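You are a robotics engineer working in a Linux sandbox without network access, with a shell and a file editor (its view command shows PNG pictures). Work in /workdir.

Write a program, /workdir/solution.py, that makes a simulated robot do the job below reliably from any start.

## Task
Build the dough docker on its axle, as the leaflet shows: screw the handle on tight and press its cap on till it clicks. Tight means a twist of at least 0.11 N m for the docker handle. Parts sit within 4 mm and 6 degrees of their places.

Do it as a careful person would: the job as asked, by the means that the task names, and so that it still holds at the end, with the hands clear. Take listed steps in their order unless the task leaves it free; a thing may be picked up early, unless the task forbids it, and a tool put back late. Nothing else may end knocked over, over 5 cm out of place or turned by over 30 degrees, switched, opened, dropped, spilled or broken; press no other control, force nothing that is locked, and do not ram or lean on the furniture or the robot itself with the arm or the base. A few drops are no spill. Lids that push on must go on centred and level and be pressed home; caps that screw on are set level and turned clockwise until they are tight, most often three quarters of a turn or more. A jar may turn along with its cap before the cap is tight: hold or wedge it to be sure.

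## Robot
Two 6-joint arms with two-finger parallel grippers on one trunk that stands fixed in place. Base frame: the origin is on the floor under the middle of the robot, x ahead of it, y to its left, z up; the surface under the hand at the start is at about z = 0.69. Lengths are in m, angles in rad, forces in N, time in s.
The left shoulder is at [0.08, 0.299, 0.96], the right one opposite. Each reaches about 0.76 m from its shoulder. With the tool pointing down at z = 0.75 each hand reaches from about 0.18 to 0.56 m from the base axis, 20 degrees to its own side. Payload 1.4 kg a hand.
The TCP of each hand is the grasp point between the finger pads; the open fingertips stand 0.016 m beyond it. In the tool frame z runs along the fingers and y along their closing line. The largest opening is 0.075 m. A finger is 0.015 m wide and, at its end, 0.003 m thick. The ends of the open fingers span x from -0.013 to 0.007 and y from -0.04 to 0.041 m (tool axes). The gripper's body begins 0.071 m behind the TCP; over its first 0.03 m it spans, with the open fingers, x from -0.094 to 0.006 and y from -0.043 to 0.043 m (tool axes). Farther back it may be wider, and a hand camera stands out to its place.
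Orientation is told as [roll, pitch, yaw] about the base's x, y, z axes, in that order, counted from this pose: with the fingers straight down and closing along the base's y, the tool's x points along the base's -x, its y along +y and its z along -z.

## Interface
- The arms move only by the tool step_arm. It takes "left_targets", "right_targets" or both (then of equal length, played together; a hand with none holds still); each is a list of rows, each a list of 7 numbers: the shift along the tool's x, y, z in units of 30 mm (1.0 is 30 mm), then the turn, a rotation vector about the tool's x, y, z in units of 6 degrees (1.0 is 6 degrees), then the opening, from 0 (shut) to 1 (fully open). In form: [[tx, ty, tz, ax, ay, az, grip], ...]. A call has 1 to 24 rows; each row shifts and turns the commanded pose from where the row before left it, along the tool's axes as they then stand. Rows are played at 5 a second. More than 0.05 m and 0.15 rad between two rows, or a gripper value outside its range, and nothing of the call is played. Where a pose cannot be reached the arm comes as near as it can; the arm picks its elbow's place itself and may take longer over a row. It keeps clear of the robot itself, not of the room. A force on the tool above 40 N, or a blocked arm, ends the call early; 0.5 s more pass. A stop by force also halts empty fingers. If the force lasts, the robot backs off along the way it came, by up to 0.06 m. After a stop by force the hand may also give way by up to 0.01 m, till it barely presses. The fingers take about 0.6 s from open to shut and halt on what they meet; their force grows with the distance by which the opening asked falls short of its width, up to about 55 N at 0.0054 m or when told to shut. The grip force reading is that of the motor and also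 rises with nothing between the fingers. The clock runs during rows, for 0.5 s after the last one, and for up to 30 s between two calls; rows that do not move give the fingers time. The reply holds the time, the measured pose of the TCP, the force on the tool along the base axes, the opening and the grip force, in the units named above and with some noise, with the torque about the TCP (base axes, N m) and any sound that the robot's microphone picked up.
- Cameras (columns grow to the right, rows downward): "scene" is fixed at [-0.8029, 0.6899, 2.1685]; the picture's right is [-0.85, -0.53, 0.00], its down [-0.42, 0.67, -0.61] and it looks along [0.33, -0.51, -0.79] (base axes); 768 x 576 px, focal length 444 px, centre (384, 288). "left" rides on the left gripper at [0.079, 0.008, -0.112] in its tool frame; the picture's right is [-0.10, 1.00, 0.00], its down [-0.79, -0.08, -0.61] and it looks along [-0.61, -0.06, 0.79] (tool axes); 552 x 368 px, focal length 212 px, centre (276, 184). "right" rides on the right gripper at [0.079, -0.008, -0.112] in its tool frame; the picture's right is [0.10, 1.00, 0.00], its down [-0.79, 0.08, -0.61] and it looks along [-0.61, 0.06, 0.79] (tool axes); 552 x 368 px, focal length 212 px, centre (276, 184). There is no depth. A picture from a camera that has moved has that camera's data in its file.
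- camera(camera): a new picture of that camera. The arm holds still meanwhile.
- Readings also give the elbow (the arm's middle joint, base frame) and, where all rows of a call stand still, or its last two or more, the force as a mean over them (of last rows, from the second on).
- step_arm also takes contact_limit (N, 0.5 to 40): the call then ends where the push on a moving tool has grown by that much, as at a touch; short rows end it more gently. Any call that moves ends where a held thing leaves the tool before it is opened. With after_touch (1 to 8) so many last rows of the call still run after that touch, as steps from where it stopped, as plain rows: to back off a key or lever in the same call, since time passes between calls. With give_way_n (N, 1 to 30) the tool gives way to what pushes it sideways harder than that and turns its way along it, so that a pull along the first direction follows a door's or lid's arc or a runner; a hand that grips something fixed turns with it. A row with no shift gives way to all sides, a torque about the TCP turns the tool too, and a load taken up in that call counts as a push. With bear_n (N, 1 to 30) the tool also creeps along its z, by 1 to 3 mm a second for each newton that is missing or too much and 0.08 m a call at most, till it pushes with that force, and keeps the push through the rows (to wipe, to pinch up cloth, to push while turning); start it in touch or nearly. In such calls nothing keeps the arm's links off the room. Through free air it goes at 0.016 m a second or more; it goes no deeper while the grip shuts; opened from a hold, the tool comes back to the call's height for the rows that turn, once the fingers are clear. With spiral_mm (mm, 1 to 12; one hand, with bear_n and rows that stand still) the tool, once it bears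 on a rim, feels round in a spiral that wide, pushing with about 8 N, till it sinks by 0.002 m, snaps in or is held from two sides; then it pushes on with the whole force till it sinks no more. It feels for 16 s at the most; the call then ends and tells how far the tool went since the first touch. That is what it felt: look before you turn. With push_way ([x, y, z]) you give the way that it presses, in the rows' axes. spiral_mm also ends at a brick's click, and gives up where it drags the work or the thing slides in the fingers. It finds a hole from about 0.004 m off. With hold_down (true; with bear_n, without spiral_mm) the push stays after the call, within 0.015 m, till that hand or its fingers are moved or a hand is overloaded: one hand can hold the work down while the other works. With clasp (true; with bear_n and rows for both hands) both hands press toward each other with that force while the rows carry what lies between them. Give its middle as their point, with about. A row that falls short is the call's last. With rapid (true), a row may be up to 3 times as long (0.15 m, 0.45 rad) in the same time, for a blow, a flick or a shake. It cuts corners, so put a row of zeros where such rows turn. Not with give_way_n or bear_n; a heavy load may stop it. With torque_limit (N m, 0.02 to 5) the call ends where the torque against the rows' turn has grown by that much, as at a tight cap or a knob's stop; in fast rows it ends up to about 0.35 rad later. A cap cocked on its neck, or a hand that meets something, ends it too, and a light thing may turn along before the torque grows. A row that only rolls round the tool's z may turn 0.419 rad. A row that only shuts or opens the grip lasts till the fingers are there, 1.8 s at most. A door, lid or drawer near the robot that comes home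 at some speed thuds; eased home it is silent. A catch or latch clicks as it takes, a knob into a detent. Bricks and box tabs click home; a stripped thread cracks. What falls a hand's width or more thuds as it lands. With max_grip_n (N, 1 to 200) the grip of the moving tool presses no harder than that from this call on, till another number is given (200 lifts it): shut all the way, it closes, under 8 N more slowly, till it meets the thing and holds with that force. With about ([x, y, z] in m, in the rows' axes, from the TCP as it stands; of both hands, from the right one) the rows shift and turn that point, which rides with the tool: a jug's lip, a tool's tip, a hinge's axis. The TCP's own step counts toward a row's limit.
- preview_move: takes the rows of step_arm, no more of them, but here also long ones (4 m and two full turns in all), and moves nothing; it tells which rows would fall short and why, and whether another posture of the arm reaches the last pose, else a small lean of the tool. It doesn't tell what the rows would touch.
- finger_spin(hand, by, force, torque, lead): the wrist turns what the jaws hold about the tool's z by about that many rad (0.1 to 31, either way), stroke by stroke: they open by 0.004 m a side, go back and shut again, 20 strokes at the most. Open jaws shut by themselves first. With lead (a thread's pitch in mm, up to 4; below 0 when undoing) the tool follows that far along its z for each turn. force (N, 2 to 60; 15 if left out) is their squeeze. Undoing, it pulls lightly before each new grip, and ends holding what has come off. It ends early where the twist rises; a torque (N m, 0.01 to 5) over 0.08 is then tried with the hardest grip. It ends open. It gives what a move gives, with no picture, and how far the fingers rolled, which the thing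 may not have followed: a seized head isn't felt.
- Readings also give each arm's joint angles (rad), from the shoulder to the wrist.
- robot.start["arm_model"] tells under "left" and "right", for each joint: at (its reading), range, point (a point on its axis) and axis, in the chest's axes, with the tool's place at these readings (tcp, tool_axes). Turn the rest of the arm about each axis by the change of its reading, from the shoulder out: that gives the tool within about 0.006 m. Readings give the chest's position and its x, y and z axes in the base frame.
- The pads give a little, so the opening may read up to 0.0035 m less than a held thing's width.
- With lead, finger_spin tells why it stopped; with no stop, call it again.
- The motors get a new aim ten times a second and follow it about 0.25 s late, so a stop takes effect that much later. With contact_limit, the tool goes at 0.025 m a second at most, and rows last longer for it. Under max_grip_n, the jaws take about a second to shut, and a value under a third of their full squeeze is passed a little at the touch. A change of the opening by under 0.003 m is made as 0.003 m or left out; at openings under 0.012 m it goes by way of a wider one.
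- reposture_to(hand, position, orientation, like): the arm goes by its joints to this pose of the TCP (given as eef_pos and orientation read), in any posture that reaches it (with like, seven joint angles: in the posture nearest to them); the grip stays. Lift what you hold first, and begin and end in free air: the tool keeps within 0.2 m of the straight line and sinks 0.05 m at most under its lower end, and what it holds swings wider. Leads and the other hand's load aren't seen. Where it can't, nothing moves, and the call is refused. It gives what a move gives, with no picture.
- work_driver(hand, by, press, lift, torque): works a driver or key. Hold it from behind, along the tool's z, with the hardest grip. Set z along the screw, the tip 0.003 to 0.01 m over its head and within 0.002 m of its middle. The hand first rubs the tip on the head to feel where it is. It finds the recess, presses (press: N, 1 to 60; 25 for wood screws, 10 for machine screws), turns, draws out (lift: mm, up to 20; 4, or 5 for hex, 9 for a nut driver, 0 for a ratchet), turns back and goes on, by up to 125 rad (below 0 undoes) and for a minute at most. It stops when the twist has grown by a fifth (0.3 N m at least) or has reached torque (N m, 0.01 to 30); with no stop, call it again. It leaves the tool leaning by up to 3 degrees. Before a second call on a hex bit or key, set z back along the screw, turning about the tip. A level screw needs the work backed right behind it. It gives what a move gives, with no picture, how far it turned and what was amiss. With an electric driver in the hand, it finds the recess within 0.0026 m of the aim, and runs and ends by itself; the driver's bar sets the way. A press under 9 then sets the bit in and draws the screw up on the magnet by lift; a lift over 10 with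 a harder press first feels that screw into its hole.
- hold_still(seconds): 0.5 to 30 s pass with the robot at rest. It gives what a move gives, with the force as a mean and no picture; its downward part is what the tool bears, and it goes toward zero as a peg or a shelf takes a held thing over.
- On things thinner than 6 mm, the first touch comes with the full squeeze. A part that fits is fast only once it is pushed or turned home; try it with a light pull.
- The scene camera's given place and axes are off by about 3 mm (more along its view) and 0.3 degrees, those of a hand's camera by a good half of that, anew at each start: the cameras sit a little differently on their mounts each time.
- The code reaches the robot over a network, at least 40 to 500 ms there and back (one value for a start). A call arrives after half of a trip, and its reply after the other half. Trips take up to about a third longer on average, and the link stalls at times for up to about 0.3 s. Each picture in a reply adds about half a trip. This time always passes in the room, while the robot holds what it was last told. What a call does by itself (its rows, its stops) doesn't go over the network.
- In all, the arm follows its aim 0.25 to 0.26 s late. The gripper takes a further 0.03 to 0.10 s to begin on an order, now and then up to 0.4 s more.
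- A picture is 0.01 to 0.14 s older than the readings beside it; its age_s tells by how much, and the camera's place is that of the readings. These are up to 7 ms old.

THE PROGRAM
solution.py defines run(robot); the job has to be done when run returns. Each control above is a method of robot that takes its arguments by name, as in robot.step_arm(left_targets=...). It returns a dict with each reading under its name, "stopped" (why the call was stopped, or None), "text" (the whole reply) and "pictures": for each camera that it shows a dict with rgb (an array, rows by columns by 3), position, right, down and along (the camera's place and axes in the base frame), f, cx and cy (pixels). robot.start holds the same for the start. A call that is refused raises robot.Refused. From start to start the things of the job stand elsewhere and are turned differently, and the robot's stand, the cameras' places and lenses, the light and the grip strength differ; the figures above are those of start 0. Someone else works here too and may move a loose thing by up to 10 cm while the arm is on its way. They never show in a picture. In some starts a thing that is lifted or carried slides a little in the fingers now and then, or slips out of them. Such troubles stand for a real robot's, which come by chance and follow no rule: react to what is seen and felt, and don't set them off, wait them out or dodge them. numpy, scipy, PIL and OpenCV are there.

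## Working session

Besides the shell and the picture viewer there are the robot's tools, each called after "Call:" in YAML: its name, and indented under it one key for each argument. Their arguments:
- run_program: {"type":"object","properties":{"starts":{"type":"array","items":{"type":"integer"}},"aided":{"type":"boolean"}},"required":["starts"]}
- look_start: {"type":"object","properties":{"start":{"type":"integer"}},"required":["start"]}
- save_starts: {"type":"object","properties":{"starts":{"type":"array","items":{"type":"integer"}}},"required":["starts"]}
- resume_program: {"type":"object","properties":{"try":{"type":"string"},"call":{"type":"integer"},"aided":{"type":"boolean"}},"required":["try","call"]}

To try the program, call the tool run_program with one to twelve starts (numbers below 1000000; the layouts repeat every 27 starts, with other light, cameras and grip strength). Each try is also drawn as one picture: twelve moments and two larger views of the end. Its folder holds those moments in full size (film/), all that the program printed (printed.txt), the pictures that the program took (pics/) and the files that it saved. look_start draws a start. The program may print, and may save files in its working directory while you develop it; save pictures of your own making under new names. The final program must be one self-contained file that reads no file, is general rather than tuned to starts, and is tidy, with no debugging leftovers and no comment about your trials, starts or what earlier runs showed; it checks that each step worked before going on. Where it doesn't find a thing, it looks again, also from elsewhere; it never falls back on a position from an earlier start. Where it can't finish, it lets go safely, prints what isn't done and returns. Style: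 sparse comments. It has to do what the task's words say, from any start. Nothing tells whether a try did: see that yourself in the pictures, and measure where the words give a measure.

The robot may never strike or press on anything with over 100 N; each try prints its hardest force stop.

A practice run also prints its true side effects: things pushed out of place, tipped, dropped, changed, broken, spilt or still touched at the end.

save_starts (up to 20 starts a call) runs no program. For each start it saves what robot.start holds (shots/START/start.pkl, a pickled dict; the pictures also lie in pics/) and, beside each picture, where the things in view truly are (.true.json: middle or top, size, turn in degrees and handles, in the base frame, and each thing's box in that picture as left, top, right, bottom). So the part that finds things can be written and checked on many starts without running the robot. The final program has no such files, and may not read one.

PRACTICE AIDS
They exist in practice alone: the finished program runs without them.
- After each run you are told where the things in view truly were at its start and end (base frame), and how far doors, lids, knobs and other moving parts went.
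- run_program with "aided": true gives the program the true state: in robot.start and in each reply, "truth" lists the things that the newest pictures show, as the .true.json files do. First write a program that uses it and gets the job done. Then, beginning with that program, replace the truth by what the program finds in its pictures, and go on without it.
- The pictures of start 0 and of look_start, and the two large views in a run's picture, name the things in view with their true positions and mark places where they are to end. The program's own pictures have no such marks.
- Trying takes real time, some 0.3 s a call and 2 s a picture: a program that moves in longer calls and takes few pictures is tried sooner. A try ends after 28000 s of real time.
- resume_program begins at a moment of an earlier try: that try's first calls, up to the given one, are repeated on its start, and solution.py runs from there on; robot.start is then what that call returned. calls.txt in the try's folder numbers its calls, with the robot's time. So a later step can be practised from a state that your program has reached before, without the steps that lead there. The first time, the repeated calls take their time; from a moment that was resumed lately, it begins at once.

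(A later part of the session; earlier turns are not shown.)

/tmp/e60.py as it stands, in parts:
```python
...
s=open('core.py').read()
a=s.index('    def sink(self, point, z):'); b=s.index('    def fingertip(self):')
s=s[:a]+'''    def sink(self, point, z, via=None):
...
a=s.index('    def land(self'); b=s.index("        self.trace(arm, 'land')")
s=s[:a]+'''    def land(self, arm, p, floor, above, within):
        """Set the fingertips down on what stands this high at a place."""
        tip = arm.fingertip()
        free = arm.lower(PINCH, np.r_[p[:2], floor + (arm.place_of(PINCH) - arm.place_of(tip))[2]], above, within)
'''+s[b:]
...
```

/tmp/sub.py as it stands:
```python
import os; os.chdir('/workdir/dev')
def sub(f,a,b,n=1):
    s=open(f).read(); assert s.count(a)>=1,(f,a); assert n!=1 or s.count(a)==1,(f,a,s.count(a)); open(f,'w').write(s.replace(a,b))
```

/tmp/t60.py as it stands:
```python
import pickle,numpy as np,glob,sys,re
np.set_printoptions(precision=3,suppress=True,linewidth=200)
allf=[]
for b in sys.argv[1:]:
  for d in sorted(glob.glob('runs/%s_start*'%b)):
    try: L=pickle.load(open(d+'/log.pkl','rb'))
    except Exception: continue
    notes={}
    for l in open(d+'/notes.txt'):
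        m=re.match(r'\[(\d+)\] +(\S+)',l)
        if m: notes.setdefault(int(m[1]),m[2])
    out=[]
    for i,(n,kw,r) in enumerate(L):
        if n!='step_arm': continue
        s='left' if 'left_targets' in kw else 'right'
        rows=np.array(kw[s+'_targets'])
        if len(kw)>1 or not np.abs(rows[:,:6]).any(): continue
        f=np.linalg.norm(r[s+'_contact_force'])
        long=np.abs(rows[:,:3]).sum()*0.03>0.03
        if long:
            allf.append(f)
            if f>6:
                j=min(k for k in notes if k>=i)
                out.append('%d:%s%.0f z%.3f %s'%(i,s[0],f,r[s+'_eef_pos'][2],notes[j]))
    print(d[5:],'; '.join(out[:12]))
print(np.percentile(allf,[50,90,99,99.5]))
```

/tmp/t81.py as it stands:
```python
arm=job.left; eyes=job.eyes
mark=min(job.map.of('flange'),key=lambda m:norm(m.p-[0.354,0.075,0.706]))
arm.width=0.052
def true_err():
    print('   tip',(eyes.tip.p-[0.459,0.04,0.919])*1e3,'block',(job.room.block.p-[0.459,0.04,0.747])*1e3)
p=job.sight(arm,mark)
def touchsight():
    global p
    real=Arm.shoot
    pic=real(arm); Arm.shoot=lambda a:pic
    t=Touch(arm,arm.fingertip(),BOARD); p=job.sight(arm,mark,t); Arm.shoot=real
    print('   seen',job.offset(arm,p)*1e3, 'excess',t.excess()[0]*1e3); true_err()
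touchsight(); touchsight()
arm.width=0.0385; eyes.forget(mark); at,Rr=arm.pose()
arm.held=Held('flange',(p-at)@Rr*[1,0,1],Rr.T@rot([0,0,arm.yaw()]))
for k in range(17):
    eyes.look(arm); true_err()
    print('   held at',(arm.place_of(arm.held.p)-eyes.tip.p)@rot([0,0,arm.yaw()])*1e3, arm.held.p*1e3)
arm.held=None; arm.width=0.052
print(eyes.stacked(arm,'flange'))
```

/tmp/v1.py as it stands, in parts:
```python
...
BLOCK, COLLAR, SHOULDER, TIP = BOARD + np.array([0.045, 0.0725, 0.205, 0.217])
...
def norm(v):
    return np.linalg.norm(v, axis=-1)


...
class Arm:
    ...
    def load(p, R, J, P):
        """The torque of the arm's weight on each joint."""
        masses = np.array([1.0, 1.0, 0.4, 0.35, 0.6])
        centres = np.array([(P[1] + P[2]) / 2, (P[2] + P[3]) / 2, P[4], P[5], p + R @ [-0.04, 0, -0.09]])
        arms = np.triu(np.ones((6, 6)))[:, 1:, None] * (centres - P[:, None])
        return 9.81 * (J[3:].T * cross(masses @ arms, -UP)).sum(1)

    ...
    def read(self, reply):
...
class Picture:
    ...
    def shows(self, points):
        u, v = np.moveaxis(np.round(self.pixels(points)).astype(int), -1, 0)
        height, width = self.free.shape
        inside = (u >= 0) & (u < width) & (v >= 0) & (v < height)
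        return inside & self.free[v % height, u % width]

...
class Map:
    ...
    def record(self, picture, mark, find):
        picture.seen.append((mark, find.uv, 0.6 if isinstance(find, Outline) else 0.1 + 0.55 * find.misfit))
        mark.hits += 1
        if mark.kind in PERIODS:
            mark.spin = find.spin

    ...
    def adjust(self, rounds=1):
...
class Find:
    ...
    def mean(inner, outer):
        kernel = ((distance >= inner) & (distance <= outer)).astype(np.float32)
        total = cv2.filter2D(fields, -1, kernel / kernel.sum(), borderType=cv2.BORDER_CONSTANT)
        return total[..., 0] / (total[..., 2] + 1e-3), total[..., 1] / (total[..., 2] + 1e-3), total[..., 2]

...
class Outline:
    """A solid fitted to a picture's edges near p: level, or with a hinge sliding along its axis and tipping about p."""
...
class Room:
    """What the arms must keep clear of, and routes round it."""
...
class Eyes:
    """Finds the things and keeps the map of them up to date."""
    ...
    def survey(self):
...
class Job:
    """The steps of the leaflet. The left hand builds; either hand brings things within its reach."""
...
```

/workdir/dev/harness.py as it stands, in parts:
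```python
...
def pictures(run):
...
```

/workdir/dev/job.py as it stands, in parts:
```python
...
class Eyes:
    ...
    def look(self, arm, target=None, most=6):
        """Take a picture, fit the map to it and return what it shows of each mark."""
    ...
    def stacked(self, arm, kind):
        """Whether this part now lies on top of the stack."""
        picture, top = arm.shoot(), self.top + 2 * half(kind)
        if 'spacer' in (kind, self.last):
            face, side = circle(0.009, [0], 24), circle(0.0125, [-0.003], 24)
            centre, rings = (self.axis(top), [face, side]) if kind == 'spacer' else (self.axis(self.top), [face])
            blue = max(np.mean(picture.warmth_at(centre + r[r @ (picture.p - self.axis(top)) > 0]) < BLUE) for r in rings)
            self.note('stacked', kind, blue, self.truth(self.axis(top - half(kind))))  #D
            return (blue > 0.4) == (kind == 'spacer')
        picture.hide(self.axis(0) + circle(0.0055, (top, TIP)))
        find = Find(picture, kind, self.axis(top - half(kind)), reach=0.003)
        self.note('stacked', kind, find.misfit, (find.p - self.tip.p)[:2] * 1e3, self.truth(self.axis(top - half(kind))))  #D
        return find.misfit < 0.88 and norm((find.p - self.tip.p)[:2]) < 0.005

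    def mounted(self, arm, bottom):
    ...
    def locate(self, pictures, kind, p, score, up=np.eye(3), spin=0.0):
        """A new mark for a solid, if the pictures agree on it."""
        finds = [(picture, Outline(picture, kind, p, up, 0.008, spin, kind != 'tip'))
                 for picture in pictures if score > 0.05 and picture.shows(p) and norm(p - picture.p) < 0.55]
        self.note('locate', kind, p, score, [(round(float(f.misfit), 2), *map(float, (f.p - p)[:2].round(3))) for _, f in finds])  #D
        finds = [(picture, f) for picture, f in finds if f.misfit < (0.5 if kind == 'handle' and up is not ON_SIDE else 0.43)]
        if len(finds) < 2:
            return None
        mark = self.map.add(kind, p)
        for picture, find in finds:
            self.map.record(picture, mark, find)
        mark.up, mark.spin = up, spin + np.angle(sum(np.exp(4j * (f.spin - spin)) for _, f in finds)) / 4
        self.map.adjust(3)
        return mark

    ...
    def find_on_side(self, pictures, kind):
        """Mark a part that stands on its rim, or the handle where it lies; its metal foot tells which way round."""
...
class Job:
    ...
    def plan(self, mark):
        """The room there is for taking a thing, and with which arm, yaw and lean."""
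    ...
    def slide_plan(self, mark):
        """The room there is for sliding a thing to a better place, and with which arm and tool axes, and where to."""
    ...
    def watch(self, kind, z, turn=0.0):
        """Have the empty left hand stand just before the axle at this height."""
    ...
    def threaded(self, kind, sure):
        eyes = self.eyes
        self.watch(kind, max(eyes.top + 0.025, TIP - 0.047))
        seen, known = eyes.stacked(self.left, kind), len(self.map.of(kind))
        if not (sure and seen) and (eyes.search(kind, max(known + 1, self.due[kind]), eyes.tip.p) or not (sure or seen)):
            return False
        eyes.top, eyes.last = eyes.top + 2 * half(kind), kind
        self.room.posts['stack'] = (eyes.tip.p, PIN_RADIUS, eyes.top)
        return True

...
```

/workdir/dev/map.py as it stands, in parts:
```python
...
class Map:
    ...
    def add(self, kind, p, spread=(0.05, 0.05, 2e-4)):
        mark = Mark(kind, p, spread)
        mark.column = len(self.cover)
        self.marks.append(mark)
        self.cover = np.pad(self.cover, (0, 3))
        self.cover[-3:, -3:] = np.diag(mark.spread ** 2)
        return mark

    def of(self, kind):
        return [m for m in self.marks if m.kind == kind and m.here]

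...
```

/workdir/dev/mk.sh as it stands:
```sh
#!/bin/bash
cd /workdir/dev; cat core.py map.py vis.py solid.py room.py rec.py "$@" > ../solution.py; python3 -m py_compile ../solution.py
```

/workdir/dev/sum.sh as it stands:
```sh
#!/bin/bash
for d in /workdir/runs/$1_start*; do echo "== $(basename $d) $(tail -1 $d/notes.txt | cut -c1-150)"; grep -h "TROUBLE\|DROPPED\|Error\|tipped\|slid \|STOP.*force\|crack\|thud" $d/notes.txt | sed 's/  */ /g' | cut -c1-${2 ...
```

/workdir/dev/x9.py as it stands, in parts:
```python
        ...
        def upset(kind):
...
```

```bash
cd /workdir; cat > /tmp/t84.py <<'EOF'
import sys,os,glob,pickle,copy
os.environ['OMP_NUM_THREADS']='1'; os.environ['OPENBLAS_NUM_THREADS']='1'
import numpy as np, cv2; cv2.setNumThreads(1)
np.set_printoptions(precision=1,suppress=True,linewidth=250)
G={'__name__':'s'}; exec(open('/tmp/v1.py').read(),G); globals().update({k:v for k,v in G.items() if not k.startswith('__') and k!='run'})
def one(d):
    L=pickle.load(open(d+'/log.pkl','rb')); start=L[0][2]
    class R: pass
    r=R(); r.start=start; r.Refused=Exception; r.note=lambda *a:None; r.truth_near=lambda p:''
    job=Job(r); it=iter(L[1:]); arms={a.side:a for a in job.arms}
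    def camera(camera):
        for n,k,rep in it:
            if n=='camera':
                assert k['camera']==camera
                return dict(rep,pictures={a:dict(c,rgb=cv2.imdecode(c['rgb'],1)) for a,c in rep['pictures'].items()})
            arms['left' if 'left_targets' in k else 'right'].read(rep)
    r.camera=camera; Room.travel=lambda *a,**k:None; Room.park=lambda *a,**k:None; Eyes.find_handle=lambda *a:None
    job.eyes.survey(); M=job.map; tip=job.eyes.tip
    def scale():
        A=[];B=[]
        for t in start['truth']:
            m=min(M.marks,key=lambda m:norm(m.p-t['centre']))
            if norm(m.p-t['centre'])<0.025 and t['centre'][2]<0.71: A.append(m.p[:2]); B.append(t['centre'][:2])
        A=np.array(A);B=np.array(B); return 100*(np.linalg.norm(A-A.mean(0))/np.linalg.norm(B-B.mean(0))-1)
    M.adjust(2); out=[scale()]
    finds=[(p,Outline(p,'tip',tip.p,np.eye(3),0.008)) for p in M.pictures if p.shows(tip.p) and norm(tip.p-p.p)<0.55]
    for lim in (0.32,0.43):
        for p in M.pictures: p.seen=[s for s in p.seen if s[0] is not tip]
        M.adjust(2)
        for p,f in finds:
            if f.misfit<lim: M.record(p,tip,f)
        M.adjust(3); out.append(scale())
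    return d[5:],out,[round(float(f.misfit),2) for _,f in finds]
if __name__=='__main__':
    from multiprocessing import Pool
    ds=[d for d in sorted(glob.glob('runs/03[6-8]_*')+glob.glob('runs/04[04]_*')) if os.path.exists(d+'/log.pkl')]
    O=[]
    for n,o,f in Pool(2).imap(one,ds): print(n,np.array(o),f,flush=True); O.append(o)
    O=np.array(O); print(O.mean(0),O.std(0),np.abs(O).max(0))
EOF
time python3 /tmp/t84.py
```

```text
036_start14 [1.  1.  0.7] [0.42, 0.41, 0.36, 0.43, 0.4, 0.36]
036_start15 [0.7 0.7 0.2] [0.52, 0.38, 0.38, 0.44, 0.37, 0.38, 0.42, 0.41, 0.4]
036_start16 [ 0.6 -0.1 -0. ] [0.36, 0.3, 0.32, 0.34, 0.4, 0.42, 0.39]
036_start18 [ 0.9 -0.   0.1] [0.39, 0.35, 0.36, 0.35, 0.25, 0.31, 0.37, 0.37]
036_start22 [0.6 0.4 0.4] [0.34, 0.31, 0.32, 0.42, 0.36, 0.36]
036_start24 [0.7 0.3 0.6] [0.39, 0.4, 0.33, 0.33, 0.4, 0.23, 0.41, 0.43, 0.47]
036_start25 [1.2 0.8 1. ] [0.36, 0.31, 0.33, 0.41, 0.41, 0.26, 0.44, 0.48, 0.45]
036_start66 [ 0.3 -0.2  0.1] [0.24, 0.25, 0.23, 0.39, 0.34, 0.23, 0.37, 0.35]
037_start56 [0.6 0.6 0.3] [0.36, 0.34, 0.39, 0.4, 0.37, 0.34]
037_start59 [1.6 1.  1.4] [0.34, 0.37, 0.34, 0.37, 0.34, 0.25, 0.64, 0.58]
037_start62 [0.3 0.1 0.1] [0.23, 0.21, 0.3, 0.35, 0.27, 0.3, 0.34]
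037_start74 [1.2 0.4 0.3] [0.39, 0.34, 0.34, 0.35, 0.34, 0.25, 0.4, 0.43, 0.39]
037_start75 [0.5 0.5 0.6] [0.42, 0.35, 0.39, 0.36, 0.37, 0.34]
037_start77 [1.3 1.3 0.4] [0.42, 0.35, 0.36, 0.35, 0.38, 0.37, 0.43, 0.5, 0.41]
037_start80 [0.4 0.4 0.3] [0.38, 0.42, 0.34, 0.35, 0.36, 0.41, 0.48, 0.47]
037_start93 [ 0.1 -0.   0.4] [0.22, 0.22, 0.21, 0.36, 0.33, 0.22, 0.38, 0.42]
038_start108 [0.9 0.3 0.5] [0.35, 0.37, 0.25, 0.35, 0.35, 0.39, 0.43, 0.45, 0.36]
038_start109 [0.5 0.9 1.5] [0.35, 0.34, 0.32, 0.37, 0.41, 0.47]
038_start114 [0.3 0.  0.1] [0.37, 0.42, 0.39, 0.33, 0.42, 0.29, 0.34, 0.39, 0.38]
038_start117 [0.5 0.4 0.4] [0.39, 0.35, 0.25, 0.3, 0.36, 0.45, 0.39, 0.35, 0.31]
038_start118 [0.9 0.9 0.3] [0.36, 0.36, 0.44, 0.35, 0.32, 0.39]
038_start119 [1.5 0.6 0.6] [0.35, 0.36, 0.23, 0.34, 0.36, 0.38, 0.39, 0.35]
038_start121 [ 0.9 -0.1  0. ] [0.24, 0.31, 0.34, 0.49, 0.39, 0.48]
038_start125 [0.9 2.1 0.2] [0.35, 0.33, 0.31, 0.37, 0.39, 0.37, 0.48]
040_start1004 [1.4 0.9 0.8] [0.34, 0.44, 0.27, 0.29, 0.33, 0.39, 0.44]
040_start1011 [ 0.3 -0.3  0.3] [0.45, 0.2, 0.19, 0.2, 0.24, 0.37, 0.43]
040_start1016 [0.9 0.9 0.6] [0.33, 0.33, 0.38, 0.36, 0.57, 0.38, 0.4, 0.39]
040_start1019 [1.5 0.7 0.4] [0.42, 0.4, 0.26, 0.29, 0.32, 0.45, 0.43, 0.35]
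040_start1022 [ 1.1 -0.2  0.5] [0.35, 0.32, 0.35, 0.38, 0.31, 0.37, 0.42, 0.45, 0.34]
040_start1023 [1.3 0.3 0.6] [0.35, 0.38, 0.24, 0.36, 0.39, 0.45, 0.33, 0.34, 0.31]
040_start1025 [1.  1.  0.4] [0.37, 0.37, 0.38, 0.38, 0.41, 0.42, 0.46, 0.37]
040_start1031 [2.1 0.8 0.7] [0.38, 0.36, 0.25, 0.35, 0.34, 0.42, 0.38]
044_start221 [1.6 1.  1. ] [0.41, 0.4, 0.26, 0.33, 0.38, 0.46, 0.45, 0.41]
044_start226 [1.  1.  1.7] [0.36, 0.34, 0.42, 0.42, 0.34, 0.45]
044_start228 [ 0.3 -0.2  0. ] [0.54, 0.2, 0.22, 0.23, 0.24, 0.36, 0.38]
044_start233 [1.1 1.1 0.5] [0.39, 0.37, 0.37, 0.46, 0.57, 0.46, 0.38, 0.45]
044_start235 [0.8 0.2 0.1] [0.32, 0.35, 0.24, 0.2, 0.24, 0.32]
044_start236 [1.2 0.3 0.7] [0.36, 0.44, 0.25, 0.36, 0.38, 0.45, 0.35, 0.4, 0.37]
044_start239 [0.8 0.8 0.4] [0.35, 0.34, 0.34, 0.37, 0.36, 0.4, 0.41, 0.38]
044_start240 [1.  0.4 0.5] [0.34, 0.34, 0.23, 0.3, 0.37, 0.42, 0.38, 0.37, 0.35]
[0.9 0.5 0.5] [0.4 0.5 0.4] [2.1 2.1 1.7]
real	3m58.668s
user	7m32.627s
sys	0m6.476s
```

```bash
cd /workdir/dev; PYTHONPATH=/tmp python3 - <<'EOF'
from sub import *
sub('job.py', "spin, kind != 'tip'))", "spin, True))")
sub('job.py', """        return find.misfit < 0.88 and norm((find.p - self.tip.p)[:2]) < 0.005
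""", """        return find.misfit < (0.88 if self.last == 'wheel' else 0.78) and norm((find.p - self.tip.p)[:2]) < 0.005
""")
sub('job.py', """        eyes = self.eyes
        self.watch(kind, max(eyes.top + 0.025, TIP - 0.047))
        seen, known = eyes.stacked(self.left, kind), len(self.map.of(kind))
        if not (sure and seen) and""", """        \"\"\"Whether the part is on; the shiny top flange is hard to see, so it also counts when it turns up nowhere else.\"\"\"
        eyes, z = self.eyes, max(self.eyes.top + 0.025, TIP - 0.047)
        self.watch(kind, z)
        seen, known = eyes.stacked(self.left, kind), len(self.map.of(kind))
        if not seen and (eyes.last, kind) != ('wheel', 'flange'):
            with suppress(Trouble):
                self.watch(kind, z, -0.6)
                seen = eyes.stacked(self.left, kind)
            if not seen:
                self.left.upset.add(kind)
                return False
        if not (sure and seen) and""")
EOF
grep -n "def locate" -A16 job.py; grep -n "def threaded" -A22 job.py; grep -n "'tip'" *.py | grep -v "_v\|^x\|^e\|final"; ./mk.sh job.py; cd ..;  python3 /tmp/t80.py 045_start2012 046_start2012 /tmp/t81.py | sed -n '/mark block/,$p' | grep -v "held 0\|middle\|look left\|^\[" | cut -c1-150
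```

```text
233:    def locate(self, pictures, kind, p, score, up=np.eye(3), spin=0.0):
234-        """A new mark for a solid, if the pictures agree on it."""
235-        finds = [(picture, Outline(picture, kind, p, up, 0.008, spin, True))
236-                 for picture in pictures if score > 0.05 and picture.shows(p) and norm(p - picture.p) < 0.55]
237-        self.note('locate', kind, p, score, [(round(float(f.misfit), 2), *map(float, (f.p - p)[:2].round(3))) for _, f in finds])  #D
238-        finds = [(picture, f) for picture, f in finds if f.misfit < (0.5 if kind == 'handle' and up is not ON_SIDE else 0.43)]
239-        if len(finds) < 2:
240-            return None
241-        mark = self.map.add(kind, p)
242-        for picture, find in finds:
243-            self.map.record(picture, mark, find)
244-        mark.up, mark.spin = up, spin + np.angle(sum(np.exp(4j * (f.spin - spin)) for _, f in finds)) / 4
245-        self.map.adjust(3)
246-        return mark
247-
248-    def taken(self):
249-        return [(m.p, 0.06 if m.kind == 'block' else 0.022) for m in self.map.marks if m.here]
816:    def threaded(self, kind, sure):
817-        """Whether the part is on; the shiny top flange is hard to see, so it also counts when it turns up nowhere else."""
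818-        eyes, z = self.eyes, max(self.eyes.top + 0.025, TIP - 0.047)
819-        self.watch(kind, z)
820-        seen, known = eyes.stacked(self.left, kind), len(self.map.of(kind))
821-        if not seen and (eyes.last, kind) != ('wheel', 'flange'):
822-            with suppress(Trouble):
823-                self.watch(kind, z, -0.6)
824-                seen = eyes.stacked(self.left, kind)
825-            if not seen:
826-                self.left.upset.add(kind)
827-                return False
828-        if not (sure and seen) and (eyes.search(kind, max(known + 1, self.due[kind]), eyes.tip.p) or not (sure or seen)):
829-            return False
830-        eyes.top, eyes.last = eyes.top + 2 * half(kind), kind
831-        self.room.posts['stack'] = (eyes.tip.p, PIN_RADIUS, eyes.top)
832-        return True
833-
834-    def swing(self, grip, z, yaw, **options):
835-        """Take the hand round the axle to this yaw; False where the twist stops it."""
836-        arm = self.left
837-        path, start = [arm.q], arm.yaw()
838-        for turn in np.linspace(0, wrap(yaw - start), int(abs(wrap(yaw - start)) / 0.09) + 2)[1:]:
job.py:9:MISFITS = {'handle': 0.5, 'mounted': 0.5, 'wheel': 0.5, 'tip': 0.32}
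job.py:225:        self.room.block, self.tip = block, self.map.add('tip', np.r_[block.p[:2], TIP])
solid.py:12:    'tip': [(np.vstack([circle(0.003, [0]), circle(0.004, [-0.002, -0.012])]), 3), (circle(0.0048, [-0.012, -0.04]), 1)],
    mark block 8 [0.4537 0.0344 0.7469] flange d=[99.7 39.4 40.9]
    mark tip 0 [0.4537 0.0344 0.919 ] flange d=[ 99.7  39.4 213. ]
    mark handle 5 [ 0.5288 -0.2935  0.737 ] handle d=[-5.2 -8.5  0. ]
060_left.json
       solid block 0.5382 [-2.8  0.1]
       target 0.6406 (np.True_, array([-1.2489, -1.6218]))
070_left.json
       target 0.7548 (np.True_, array([ 1.6103, -1.3332]))
    touch 0.9632
   seen [8.5226 1.2987 0.5205] excess 0.047254462487100746
   tip [-6.9921 -5.5844 -0.    ] block [-6.9925 -5.5845 -0.0989]
077_left.json
       target 0.6465 (np.True_, array([ 0.2432, -1.4363]))
    touch -0.5794
   seen [2.5635 1.1173 0.4554] excess -0.18222009646551296
   tip [-6.56   -5.4775 -0.    ] block [-6.5603 -5.4775 -0.0936]
081_left.json
   tip [-6.5927 -5.3211 -0.    ] block [-6.5931 -5.3211 -0.0942]
   held at [-107.1615  -37.1551 -160.5375] [ 3.1946 -0.6816 12.9843]
085_left.json
       solid block 0.4104 [-0.1  2.8]
   tip [-4.0448 -6.1514 -0.    ] block [-4.0446 -6.1515 -0.0928]
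   held at [-4.4849 -0.3391 30.0042] [ 3.3942 -0.2862 12.9077]
087_left.json
       solid block 0.4319 [ 1.3 -1.2]
   tip [-5.1516 -5.4416 -0.    ] block [-5.1517 -5.4416 -0.0886]
   held at [-0.09    9.6195  7.0502] [ 3.2496 -0.3057 12.9651]
098_left.json
       solid block 0.4046 [0.8 0.9]
   tip [-4.855  -5.1961 -0.    ] block [-4.855  -5.196  -0.1023]
   held at [-6.4227  2.9125 30.9442] [ 3.4561 -0.2327 12.888 ]
100_left.json
       solid block 0.4357 [0.3 1.4]
   tip [-4.9295 -5.1648 -0.    ] block [-4.9295 -5.1647 -0.1014]
   held at [-5.2291  1.7783  7.9729] [ 3.4328 -0.0952 12.8965]
114_left.json
       solid block 0.4116 [ 1.8 -0.6]
   tip [-4.4377 -5.0784 -0.    ] block [-4.4377 -5.0783 -0.1092]
   held at [-8.3522 -0.7707 31.6048] [ 3.1859  0.2275 12.9876]
116_left.json
       solid block 0.4337 [0.1 0.3]
   tip [-4.5668 -5.071  -0.    ] block [-4.5668 -5.0709 -0.1058]
   held at [-3.8455 -0.4825  9.9162] [ 3.3596  0.2111 12.9202]
125_left.json
       solid block 0.4014 [0.7 0.8]
   tip [-4.3716 -5.0133 -0.    ] block [-4.3715 -5.0132 -0.11  ]
   held at [-9.0465 -2.2291 33.6582] [ 2.8734 -0.1845 13.1078]
127_left.json
       solid block 0.442 [0.8 1.6]
   tip [-4.4185 -4.9611 -0.    ] block [-4.4184 -4.961  -0.109 ]
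   held at [-10.0411  -1.6313  11.6912] [ 3.294   0.5395 12.9425]
136_left.json
       solid block 0.4285 [0.1 1.6]
   tip [-4.4583 -4.9247 -0.    ] block [-4.4582 -4.9245 -0.1091]
   held at [-8.7029 -2.4342 34.7791] [ 2.7949 -0.3062 13.1385]
138_left.json
       solid block 0.4505 [0.4 1.5]
   tip [-4.572  -4.9759 -0.    ] block [-4.572  -4.9758 -0.1113]
   held at [-13.9453  -2.2814  10.5332] [ 3.8239 -0.5756 12.7502]
146_left.json
       solid block 0.4175 [0.  2.1]
   tip [-4.3477 -5.0216 -0.    ] block [-4.3476 -5.0215 -0.1093]
   held at [-15.3828   1.4625  34.9874] [ 2.8618 -0.3448 13.1134]
149_left.json
       solid block 0.4337 [-0.1  2.1]
   tip [-4.4004 -5.1979 -0.    ] block [-4.4003 -5.1978 -0.118 ]
   held at [-15.6386   1.907   10.9878] [ 3.6251 -0.0918 12.8219]
162_left.json
       solid block 0.4168 [ 2.4 -0.4]
   tip [-4.1858 -5.1138 -0.    ] block [-4.1857 -5.1137 -0.1167]
   held at [-14.758    1.1602  37.7787] [ 3.0219 -0.1868 13.0514]
164_left.json
       solid block 0.4323 [ 2.  -0.7]
   tip [-4.3035 -5.0911 -0.    ] block [-4.3034 -5.0911 -0.1134]
   held at [-9.5046  2.4153 12.9373] [ 3.1179  0.0725 13.013 ]
172_left.json
       solid block 0.4197 [0.9 1.4]
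   tip [-4.2048 -5.2347 -0.    ] block [-4.2046 -5.2347 -0.1096]
   held at [-16.2498   1.2158  33.885 ] [ 2.8211  0.1463 13.125 ]
174_left.json
       solid block 0.4358 [0.6 0.9]
   tip [-4.2098 -5.1849 -0.    ] block [-4.2097 -5.1848 -0.1078]
   held at [-19.2179   1.6758  10.1189] [ 2.6404  0.325  13.1922]
183_left.json
    stacked flange 0.8675 [-5.5905  0.7114] flange d=[100.8  39.8  73. ]
False
```

```bash
cd /workdir; cat /tmp/t81.py > /tmp/t85.py; cat >> /tmp/t85.py <<'EOF'
print('ONSIDE'); n=len(job.map.pictures)
for k in range(4):
    eyes.look(arm,most=40)
    if len(job.map.of('flange'))<2: eyes.find_on_side(job.map.pictures[n:][-3:],'flange')
    print([(m.p,m.on_side,m.spin) for m in job.map.of('flange')])
m=[m for m in job.map.of('flange') if m.on_side]
if m: print(job.plan(m[0])); print(job.slide_plan(m[0]))
EOF
python3 /tmp/t80.py 045_start2012 046_start2012 /tmp/t85.py | sed -n '/ONSIDE/,$p' | cut -c1-250
```

```text
ONSIDE
185_left.json
       solid tip 0.2452 [0.3 1.9]
       solid block 0.3104 [-0.  -1.3]
    look left 15 15 0.5861
    locate flange [ 0.444  -0.09    0.7212] 0.0718 [(0.35, 0.005, -0.003)]
[(array([ 0.3469, -0.0105,  0.7065]), np.False_, 0.0)]
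187_left.json
       solid tip 0.3384 [ 1.  -1.3]
       solid block 0.3197 [ 1.1 -0.5]
    look left 10 10 0.32
    locate flange [0.375  0.018  0.7212] 0.0843 [(0.16, 0.001, 0.002), (0.16, 0.0, 0.002)]
       on side flange [0.3752 0.0201 0.7213] 15.911 flange d=[21.2 25.1 15.3]
[(array([ 0.3471, -0.0103,  0.7065]), np.False_, 0.0), (array([0.3752, 0.0201, 0.7213]), np.True_, np.float64(0.2776990816987242))]
190_left.json
       solid flange 0.2327 [1.  0.8]
    look left 14 14 0.2312
[(array([ 0.347 , -0.0101,  0.7065]), np.False_, 0.0), (array([0.3753, 0.0204, 0.7213]), np.True_, np.float64(0.2776990816987242))]
192_left.json
       solid block 0.4795 [-0.2 -0.5]
    look left 6 6 0.5419
[(array([ 0.3469, -0.0101,  0.7065]), np.False_, 0.0), (array([0.3752, 0.0204, 0.7213]), np.True_, np.float64(0.2776990816987242))]
    plan flange [0.3752 0.0204 0.7213] -1.0 ()
(-1.0,)
(0.022, <s.Arm object at 0x7fd97bc4dbd0>, array([[-0.7506, -0.1923,  0.6322],
       [-0.1471,  0.9813,  0.1239],
       [-0.6442,  0.    , -0.7648]]), array([-0.0385, -0.011 , -0.    ]))
```

Call:
run_program:
  starts: [2012,260,261,265,268,269,270,256]
  aided: true

```text
start 2012: the program ran to its end; ended at 2058 s after 953 calls; force stops 0; side effects: none; picture: runs/047_start2012/film.png
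truly, at the start (base frame, m): end flange middle [0.354, 0.075, 0.706], turned -90.0 degrees; pin wheel middle [0.592, 0.155, 0.706], turned 102.0 degrees; spacer ring middle [0.569, -0.07, 0.706], turned -56.0 degrees; pin wheel middle [0.363, 0.262, 0.706], turned 12.0 degrees; spacer ring middle [0.559, -0.14, 0.706], turned -22.0 degrees; pin wheel middle [0.536, 0.375, 0.706], turned 44.0 degrees; spacer ring middle [0.574, -0.21, 0.706], turned 12.0 degrees; pin wheel middle [0.446, 0.17, 0.706], turned 104.0 degrees; spacer ring middle [0.469, -0.097, 0.706], turned 41.0 degrees; pin wheel middle [0.484, 0.265, 0.706], turned 63.0 degrees; spacer ring middle [0.479, -0.15, 0.706], turned 80.0 degrees; pin wheel middle [0.564, 0.243, 0.706], turned -88.0 degrees; spacer ring middle [0.494, -0.22, 0.706], turned 114.0 degrees; pin wheel middle [0.361, 0.158, 0.706], turned -108.0 degrees; end flange middle [0.354, -0.005, 0.706], turned 148.0 degrees; docker handle middle [0.534, -0.285, 0.737], turned -90.0 degrees
truly, at the end (base frame, m): end flange middle [0.459, 0.04, 0.779], turned -96.0 degrees; pin wheel middle [0.459, 0.04, 0.822], turned 60.0 degrees; pin wheel middle [0.459, 0.04, 0.872], turned -30.0 degrees; pin wheel middle [0.459, 0.04, 0.889], turned 1.0 degrees; pin wheel middle [0.459, 0.04, 0.788], turned 80.0 degrees; pin wheel middle [0.459, 0.04, 0.839], turned 31.0 degrees; pin wheel middle [0.459, 0.04, 0.855], turned -121.0 degrees; pin wheel middle [0.459, 0.04, 0.805], turned -120.0 degrees; end flange middle [0.459, 0.04, 0.898], turned 152.0 degrees; docker handle middle [0.459, 0.04, 0.942], turned 8.0 degrees; handle cap middle [0.459, 0.04, 0.975], turned -19.0 degrees

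start 260: the program ran to its end; ended at 1874 s after 866 calls; force stops 0; side effects: none; picture: runs/047_start260/film.png
truly, at the start (base frame, m): end flange middle [0.354, 0.125, 0.706], turned -90.0 degrees; pin wheel middle [0.604, 0.193, 0.706], turned 45.0 degrees; spacer ring middle [0.569, -0.02, 0.706], turned -56.0 degrees; pin wheel middle [0.585, 0.333, 0.706], turned -59.0 degrees; spacer ring middle [0.559, -0.09, 0.706], turned -22.0 degrees; pin wheel middle [0.481, 0.404, 0.706], turned 92.0 degrees; pin wheel middle [0.486, 0.187, 0.706], turned -177.0 degrees; spacer ring middle [0.53, 0.088, 0.706], turned -18.0 degrees; pin wheel middle [0.484, 0.315, 0.706], turned 63.0 degrees; spacer ring middle [0.479, -0.1, 0.706], turned 80.0 degrees; pin wheel middle [0.365, 0.403, 0.706], turned -44.0 degrees; spacer ring middle [0.494, -0.17, 0.706], turned 114.0 degrees; pin wheel middle [0.299, 0.22, 0.706], turned -75.0 degrees; end flange middle [0.354, 0.045, 0.706], turned 148.0 degrees; docker handle middle [0.534, -0.235, 0.737], turned -90.0 degrees; handle cap middle [0.436, -0.037, 0.708], turned 39.0 degrees
truly, at the end (base frame, m): end flange middle [0.459, 0.09, 0.779], turned -106.0 degrees; pin wheel middle [0.459, 0.091, 0.805], turned 4.0 degrees; pin wheel middle [0.459, 0.091, 0.839], turned -123.0 degrees; pin wheel middle [0.459, 0.09, 0.872], turned 32.0 degrees; pin wheel middle [0.459, 0.09, 0.788], turned -179.0 degrees; pin wheel middle [0.459, 0.09, 0.822], turned 31.0 degrees; pin wheel middle [0.459, 0.09, 0.889], turned -117.0 degrees; pin wheel middle [0.459, 0.09, 0.856], turned -91.0 degrees; end flange middle [0.459, 0.09, 0.898], turned 143.0 degrees; docker handle middle [0.459, 0.09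, 0.942], turned 19.0 degrees; handle cap middle [0.459, 0.09, 0.975], turned 36.0 degrees

start 261: the program ran to its end; ended at 1747 s after 775 calls; force stops 0; side effects: none; picture: runs/047_start261/film.png
truly, at the start (base frame, m): end flange middle [0.304, 0.175, 0.706], turned -90.0 degrees; pin wheel middle [0.592, 0.445, 0.706], turned 94.0 degrees; spacer ring middle [0.519, 0.03, 0.706], turned -56.0 degrees; pin wheel middle [0.524, 0.273, 0.706], turned 173.0 degrees; spacer ring middle [0.509, -0.04, 0.706], turned -22.0 degrees; pin wheel middle [0.431, 0.496, 0.706], turned 75.0 degrees; spacer ring middle [0.524, -0.11, 0.706], turned 12.0 degrees; pin wheel middle [0.345, 0.269, 0.706], turned 26.0 degrees; spacer ring middle [0.443, 0.057, 0.706], turned 52.0 degrees; pin wheel middle [0.434, 0.365, 0.706], turned 63.0 degrees; spacer ring middle [0.429, -0.05, 0.706], turned 80.0 degrees; pin wheel middle [0.346, 0.469, 0.706], turned 114.0 degrees; spacer ring middle [0.444, -0.12, 0.706], turned 114.0 degrees; pin wheel middle [0.341, 0.375, 0.706], turned -106.0 degrees; end flange middle [0.304, 0.095, 0.706], turned 148.0 degrees; docker handle middle [0.484, -0.185, 0.737], turned -90.0 degrees
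truly, at the end (base frame, m): end flange middle [0.409, 0.14, 0.779], turned -85.0 degrees; pin wheel middle [0.409, 0.14, 0.872], turned 29.0 degrees; pin wheel middle [0.409, 0.14, 0.805], turned 121.0 degrees; pin wheel middle [0.409, 0.14, 0.889], turned 0.0 degrees; pin wheel middle [0.409, 0.139, 0.788], turned -8.0 degrees; pin wheel middle [0.409, 0.14, 0.822], turned 7.0 degrees; pin wheel middle [0.409, 0.14, 0.856], turned 31.0 degrees; pin wheel middle [0.409, 0.14, 0.839], turned -124.0 degrees; end flange middle [0.409, 0.14, 0.898], turned 140.0 degrees; docker handle middle [0.409, 0.14, 0.942], turned 20.0 degrees; handle cap middle [0.409, 0.14, 0.975], turned -72.0 degrees; floured tray middle [0.498, -0.512, 0.707], turned -89.0 degrees; docker axle middle [0.409, 0.14, 0.81], turned -90.0 degrees

start 265: the program ran to its end; ended at 1951 s after 914 calls; force stops 0; side effects: none; picture: runs/047_start265/film.png
truly, at the start (base frame, m): end flange middle [0.354, 0.075, 0.706], turned -90.0 degrees; pin wheel middle [0.6, 0.147, 0.706], turned 59.0 degrees; spacer ring middle [0.569, -0.07, 0.706], turned -56.0 degrees; pin wheel middle [0.585, 0.354, 0.706], turned 139.0 degrees; spacer ring middle [0.559, -0.14, 0.706], turned -22.0 degrees; pin wheel middle [0.36, 0.263, 0.706], turned 74.0 degrees; spacer ring middle [0.574, -0.21, 0.706], turned 12.0 degrees; pin wheel middle [0.438, 0.338, 0.706], turned 85.0 degrees; spacer ring middle [0.521, -0.055, 0.706], turned 173.0 degrees; pin wheel middle [0.498, 0.256, 0.706], turned 89.0 degrees; spacer ring middle [0.479, -0.15, 0.706], turned 80.0 degrees; pin wheel middle [0.589, 0.255, 0.706], turned 143.0 degrees; spacer ring middle [0.494, -0.22, 0.706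], turned 114.0 degrees; pin wheel middle [0.329, 0.184, 0.706], turned -175.0 degrees; end flange middle [0.354, -0.005, 0.706], turned 148.0 degrees; docker handle middle [0.534, -0.285, 0.737], turned -90.0 degrees
truly, at the end (base frame, m): end flange middle [0.459, 0.04, 0.779], turned -99.0 degrees; pin wheel middle [0.459, 0.04, 0.788], turned 35.0 degrees; pin wheel middle [0.459, 0.04, 0.889], turned 90.0 degrees; pin wheel middle [0.459, 0.04, 0.839], turned 30.0 degrees; pin wheel middle [0.459, 0.04, 0.872], turned 32.0 degrees; pin wheel middle [0.459, 0.04, 0.822], turned 57.0 degrees; pin wheel middle [0.459, 0.04, 0.856], turned 91.0 degrees; pin wheel middle [0.459, 0.04, 0.805], turned -177.0 degrees; end flange middle [0.459, 0.04, 0.898], turned 140.0 degrees; docker handle middle [0.459, 0.04, 0.942], turned -77.0 degrees; handle cap middle [0.459, 0.04, 0.975], turned 25.0 degrees

start 268: the program ran to its end; ended at 2029 s after 827 calls; force stops 0; side effects: none; picture: runs/047_start268/film.png
truly, at the start (base frame, m): end flange middle [0.304, 0.175, 0.706], turned -90.0 degrees; pin wheel middle [0.486, 0.256, 0.706], turned 115.0 degrees; spacer ring middle [0.519, 0.03, 0.706], turned -56.0 degrees; pin wheel middle [0.529, 0.355, 0.706], turned -39.0 degrees; spacer ring middle [0.509, -0.04, 0.706], turned -22.0 degrees; pin wheel middle [0.562, 0.459, 0.706], turned -56.0 degrees; spacer ring middle [0.524, -0.11, 0.706], turned 12.0 degrees; pin wheel middle [0.298, 0.412, 0.706], turned -109.0 degrees; spacer ring middle [0.446, 0.06, 0.706], turned 1.0 degrees; pin wheel middle [0.389, 0.324, 0.706], turned -15.0 degrees; spacer ring middle [0.429, -0.05, 0.706], turned 80.0 degrees; pin wheel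 middle [0.458, 0.545, 0.706], turned 148.0 degrees; spacer ring middle [0.444, -0.12, 0.706], turned 114.0 degrees; pin wheel middle [0.382, 0.228, 0.706], turned -148.0 degrees; end flange middle [0.304, 0.095, 0.706], turned 148.0 degrees; docker handle middle [0.484, -0.185, 0.737], turned -90.0 degrees
truly, at the end (base frame, m): end flange middle [0.409, 0.139, 0.779], turned -101.0 degrees; pin wheel middle [0.409, 0.14, 0.805], turned 89.0 degrees; pin wheel middle [0.409, 0.14, 0.839], turned -93.0 degrees; pin wheel middle [0.408, 0.14, 0.856], turned -122.0 degrees; pin wheel middle [0.409, 0.14, 0.889], turned -122.0 degrees; pin wheel middle [0.409, 0.14, 0.822], turned -62.0 degrees; pin wheel middle [0.408, 0.14, 0.872], turned 58.0 degrees; pin wheel middle [0.409, 0.14, 0.788], turned -118.0 degrees; end flange middle [0.408, 0.14, 0.898], turned 144.0 degrees; docker handle middle [0.409, 0.139, 0.942], turned 19.0 degrees; handle cap middle [0.409, 0.139, 0.975], turned 52.0 degrees; docker axle middle [0.409, 0.139, 0.81], turned -90.0 degrees; floured tray middle [0.504, -0.517, 0.707], turned -89.0 degrees; long wooden board middle [0.409, 0.14, 0.718], turned -90.0 degrees

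start 269: the program ran to its end; ended at 1774 s after 823 calls; force stops 1, the hardest at 40 N; side effects: none; picture: runs/047_start269/film.png
truly, at the start (base frame, m): end flange middle [0.354, 0.175, 0.706], turned -90.0 degrees; pin wheel middle [0.48, 0.265, 0.706], turned 8.0 degrees; spacer ring middle [0.569, 0.03, 0.706], turned -56.0 degrees; pin wheel middle [0.34, 0.251, 0.706], turned -40.0 degrees; spacer ring middle [0.559, -0.04, 0.706], turned -22.0 degrees; pin wheel middle [0.591, 0.225, 0.706], turned 94.0 degrees; spacer ring middle [0.574, -0.11, 0.706], turned 12.0 degrees; pin wheel middle [0.521, 0.55, 0.706], turned 168.0 degrees; pin wheel middle [0.507, 0.36, 0.706], turned 129.0 degrees; spacer ring middle [0.479, -0.05, 0.706], turned 80.0 degrees; pin wheel middle [0.632, 0.515, 0.706], turned -178.0 degrees; spacer ring middle [0.494, -0.12, 0.706], turned 114.0 degrees; pin wheel middle [0.373, 0.425, 0.706], turned -53.0 degrees; end flange middle [0.354, 0.095, 0.706], turned 148.0 degrees; docker handle middle [0.534, -0.185, 0.737], turned -90.0 degrees; handle cap middle [0.381, 0.016, 0.708], turned 0.0 degrees
truly, at the end (base frame, m): end flange middle [0.459, 0.14, 0.779], turned -116.0 degrees; pin wheel middle [0.459, 0.14, 0.788], turned -29.0 degrees; pin wheel middle [0.459, 0.139, 0.822], turned -120.0 degrees; pin wheel middle [0.459, 0.139, 0.805], turned 60.0 degrees; pin wheel middle [0.459, 0.139, 0.889], turned 89.0 degrees; pin wheel middle [0.459, 0.139, 0.839], turned 89.0 degrees; pin wheel middle [0.459, 0.139, 0.872], turned 117.0 degrees; pin wheel middle [0.459, 0.139, 0.856], turned -120.0 degrees; end flange middle [0.459, 0.139, 0.898], turned 137.0 degrees; docker handle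 middle [0.459, 0.14, 0.942], turned 24.0 degrees; handle cap middle [0.459, 0.14, 0.975], turned 42.0 degrees; docker axle middle [0.459, 0.14, 0.81], turned -90.0 degrees; floured tray middle [0.553, -0.503, 0.707], turned -88.0 degrees

start 270: the program ran to its end; ended at 1799 s after 815 calls; force stops 0; side effects: none; picture: runs/047_start270/film.png
truly, at the start (base frame, m): end flange middle [0.304, 0.175, 0.706], turned -90.0 degrees; pin wheel middle [0.328, 0.259, 0.706], turned 154.0 degrees; spacer ring middle [0.519, 0.03, 0.706], turned -56.0 degrees; pin wheel middle [0.384, 0.538, 0.706], turned -97.0 degrees; spacer ring middle [0.509, -0.04, 0.706], turned -22.0 degrees; pin wheel middle [0.508, 0.52, 0.706], turned 39.0 degrees; spacer ring middle [0.524, -0.11, 0.706], turned 12.0 degrees; pin wheel middle [0.597, 0.481, 0.706], turned 92.0 degrees; spacer ring middle [0.471, 0.04, 0.706], turned 120.0 degrees; pin wheel middle [0.434, 0.365, 0.706], turned 63.0 degrees; spacer ring middle [0.429, -0.05, 0.706], turned 80.0 degrees; pin wheel middle [0.31, 0.457, 0.706], turned -11.0 degrees; spacer ring middle [0.444, -0.12, 0.706], turned 114.0 degrees; pin wheel middle [0.288, 0.346, 0.706], turned -82.0 degrees; end flange middle [0.304, 0.095, 0.706], turned 148.0 degrees; docker handle middle [0.484, -0.185, 0.737], turned -90.0 degrees
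truly, at the end (base frame, m): end flange middle [0.409, 0.14, 0.779], turned -90.0 degrees; pin wheel middle [0.409, 0.14, 0.788], turned 62.0 degrees; pin wheel middle [0.409, 0.139, 0.856], turned -179.0 degrees; pin wheel middle [0.409, 0.14, 0.822], turned -30.0 degrees; pin wheel middle [0.409, 0.139, 0.839], turned 28.0 degrees; pin wheel middle [0.409, 0.14, 0.805], turned 3.0 degrees; pin wheel middle [0.409, 0.139, 0.872], turned -122.0 degrees; pin wheel middle [0.409, 0.139, 0.889], turned -147.0 degrees; end flange middle [0.409, 0.139, 0.898], turned 141.0 degrees; docker handle middle [0.409, 0.14, 0.942], turned 21.0 degrees; handle cap middle [0.409, 0.14, 0.975], turned -108.0 degrees; floured tray middle [0.505, -0.525, 0.707], turned -92.0 degrees; docker axle middle [0.409, 0.14, 0.81], turned -90.0 degrees

start 256: the program ran to its end; ended at 1984 s after 938 calls; force stops 0; side effects: none; picture: runs/047_start256/film.png
truly, at the start (base frame, m): end flange middle [0.404, 0.125, 0.706], turned -90.0 degrees; pin wheel middle [0.532, 0.206, 0.706], turned 124.0 degrees; spacer ring middle [0.619, -0.02, 0.706], turned -56.0 degrees; pin wheel middle [0.624, 0.473, 0.706], turned 89.0 degrees; spacer ring middle [0.609, -0.09, 0.706], turned -22.0 degrees; pin wheel middle [0.429, 0.209, 0.706], turned 79.0 degrees; spacer ring middle [0.624, -0.16, 0.706], turned 12.0 degrees; pin wheel middle [0.34, 0.202, 0.706], turned -85.0 degrees; spacer ring middle [0.488, 0.006, 0.706], turned 31.0 degrees; pin wheel middle [0.528, 0.327, 0.706], turned 63.0 degrees; spacer ring middle [0.529, -0.1, 0.706], turned 80.0 degrees; pin wheel middle [0.506, 0.458, 0.706], turned -22.0 degrees; spacer ring middle [0.544, -0.17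, 0.706], turned 114.0 degrees; pin wheel middle [0.432, 0.341, 0.706], turned -31.0 degrees; end flange middle [0.404, 0.045, 0.706], turned 148.0 degrees; docker handle middle [0.584, -0.235, 0.737], turned -90.0 degrees
truly, at the end (base frame, m): pin wheel middle [0.509, 0.09, 0.788], turned 87.0 degrees; pin wheel middle [0.509, 0.09, 0.889], turned 34.0 degrees; pin wheel middle [0.509, 0.09, 0.805], turned 65.0 degrees; pin wheel middle [0.509, 0.09, 0.822], turned -123.0 degrees; pin wheel middle [0.509, 0.09, 0.839], turned 28.0 degrees; pin wheel middle [0.509, 0.09, 0.872], turned -91.0 degrees; pin wheel middle [0.509, 0.09, 0.856], turned -83.0 degrees; end flange middle [0.509, 0.09, 0.898], turned 136.0 degrees; docker handle middle [0.509, 0.09, 0.942], turned 21.0 degrees; handle cap middle [0.509, 0.09, 0.975], turned -16.0 degrees
```

```bash
cd /workdir; dev/sum.sh 047 170 14; python3 /tmp/t60.py 047; for b in 040 044 047; do echo -n "$b mates/hovers: "; for d in runs/${b}_start*; do echo -n "$(grep -c '\] mate ' $d/notes.txt) "; done; echo; done; grep -h "STOP.*force" -B8 -A4 runs/047_start269/notes.txt | cut -c1-260
```

```text
== 047_start2012 [953] END []
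[354] TEXT step_arm heard: thud | stopped in row 9 (left hand): the held thing left the tool; the commanded pose is now the measured one
[354] TROUBLE the spacer slipped out of the fingers
== 047_start256 [938] END []
== 047_start260 [866] END []
[57] slid TRUE ring d=[4. 6.2 0. ] yaw -22.0 tilt 0
== 047_start261 [775] END []
== 047_start265 [914] END []
[681] TROUBLE the flange slipped out of the fingers
[858] TROUBLE the cap is not where it was
== 047_start268 [827] END []
== 047_start269 [823] END []
[80] slid TRUE ring d=[ 5.4 9.7 -0. ] yaw -86.0 tilt 0
[340] STOP step_arm stopped in row 1 (left hand): the force on the tool passed its limit at 40 N (the readings are from after the stop); the commanded pose is now the mea
== 047_start270 [815] END []
[529] slid TRUE wheel d=[ 14.6 -10.7 0.5] yaw -81.0 tilt 0
047_start2012 245:l6 z0.724 land
047_start256 219:r6 z0.723 land
047_start260 
047_start261 
047_start265 
047_start268 
047_start269 563:l7 z0.719 land
047_start270 
[1.783 3.354 4.513 4.931]
040 mates/hovers: 18 47 18 17 17 17 17 17 
044 mates/hovers: 17 17 17 17 18 17 19 17 
047 mates/hovers: 19 18 17 17 20 17 17 18 
[334]    target 0.4387 (np.True_, array([0.3041, 0.4613]))
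[334] look left 2 2 0.1695
[334] touch -0.0955
[338] land (0.0 0.0 0.0) (-0.1 0.1 5.6) slant 0.52 drift 0.13 (0.3 -3.2 10.6) (0.4 -0.3 8.3) 7.4/5,0/1.1/[-4.6] 6.7/15,0/4.2/[-0.2] 6.6/20,0/5.2/[0.0]
[338] landed [-0.4943  0.3147  4.042 ] tip -0.2 [-1.8 -0.2  5.2] TRUE wheel d=[ 1.3  2.3 -0.4] yaw 129.0 tilt 0
[339]    target 0.5219 (np.True_, array([-0.0531, -0.7301]))
[339] look left 2 2 0.6557
[339] seen [1.7627 0.0137 3.9809] -0.2727 aim 0.9531
[340] STOP step_arm stopped in row 1 (left hand): the force on the tool passed its limit at 40 N (the readings are from after the stop); the commanded pose is now the measured one
[340] TEXT step_arm stopped in row 1 (left hand): the force on the tool passed its limit at 40 N (the readings are from after the stop); the commanded pose is now the measured one
[340] shut 0.0327 [ 1.7924 -0.0052  5.5674] [-0.8 -0.7  2.6]
[342]    held 0.4979 [ 0.4582 -0.4691 -0.    ] 0.0 0.2596 w 0.0321 TRUE wheel d=[-0.6  3.2  0.9] yaw 129.0 tilt 1
[342]    middle left -0.8649
```

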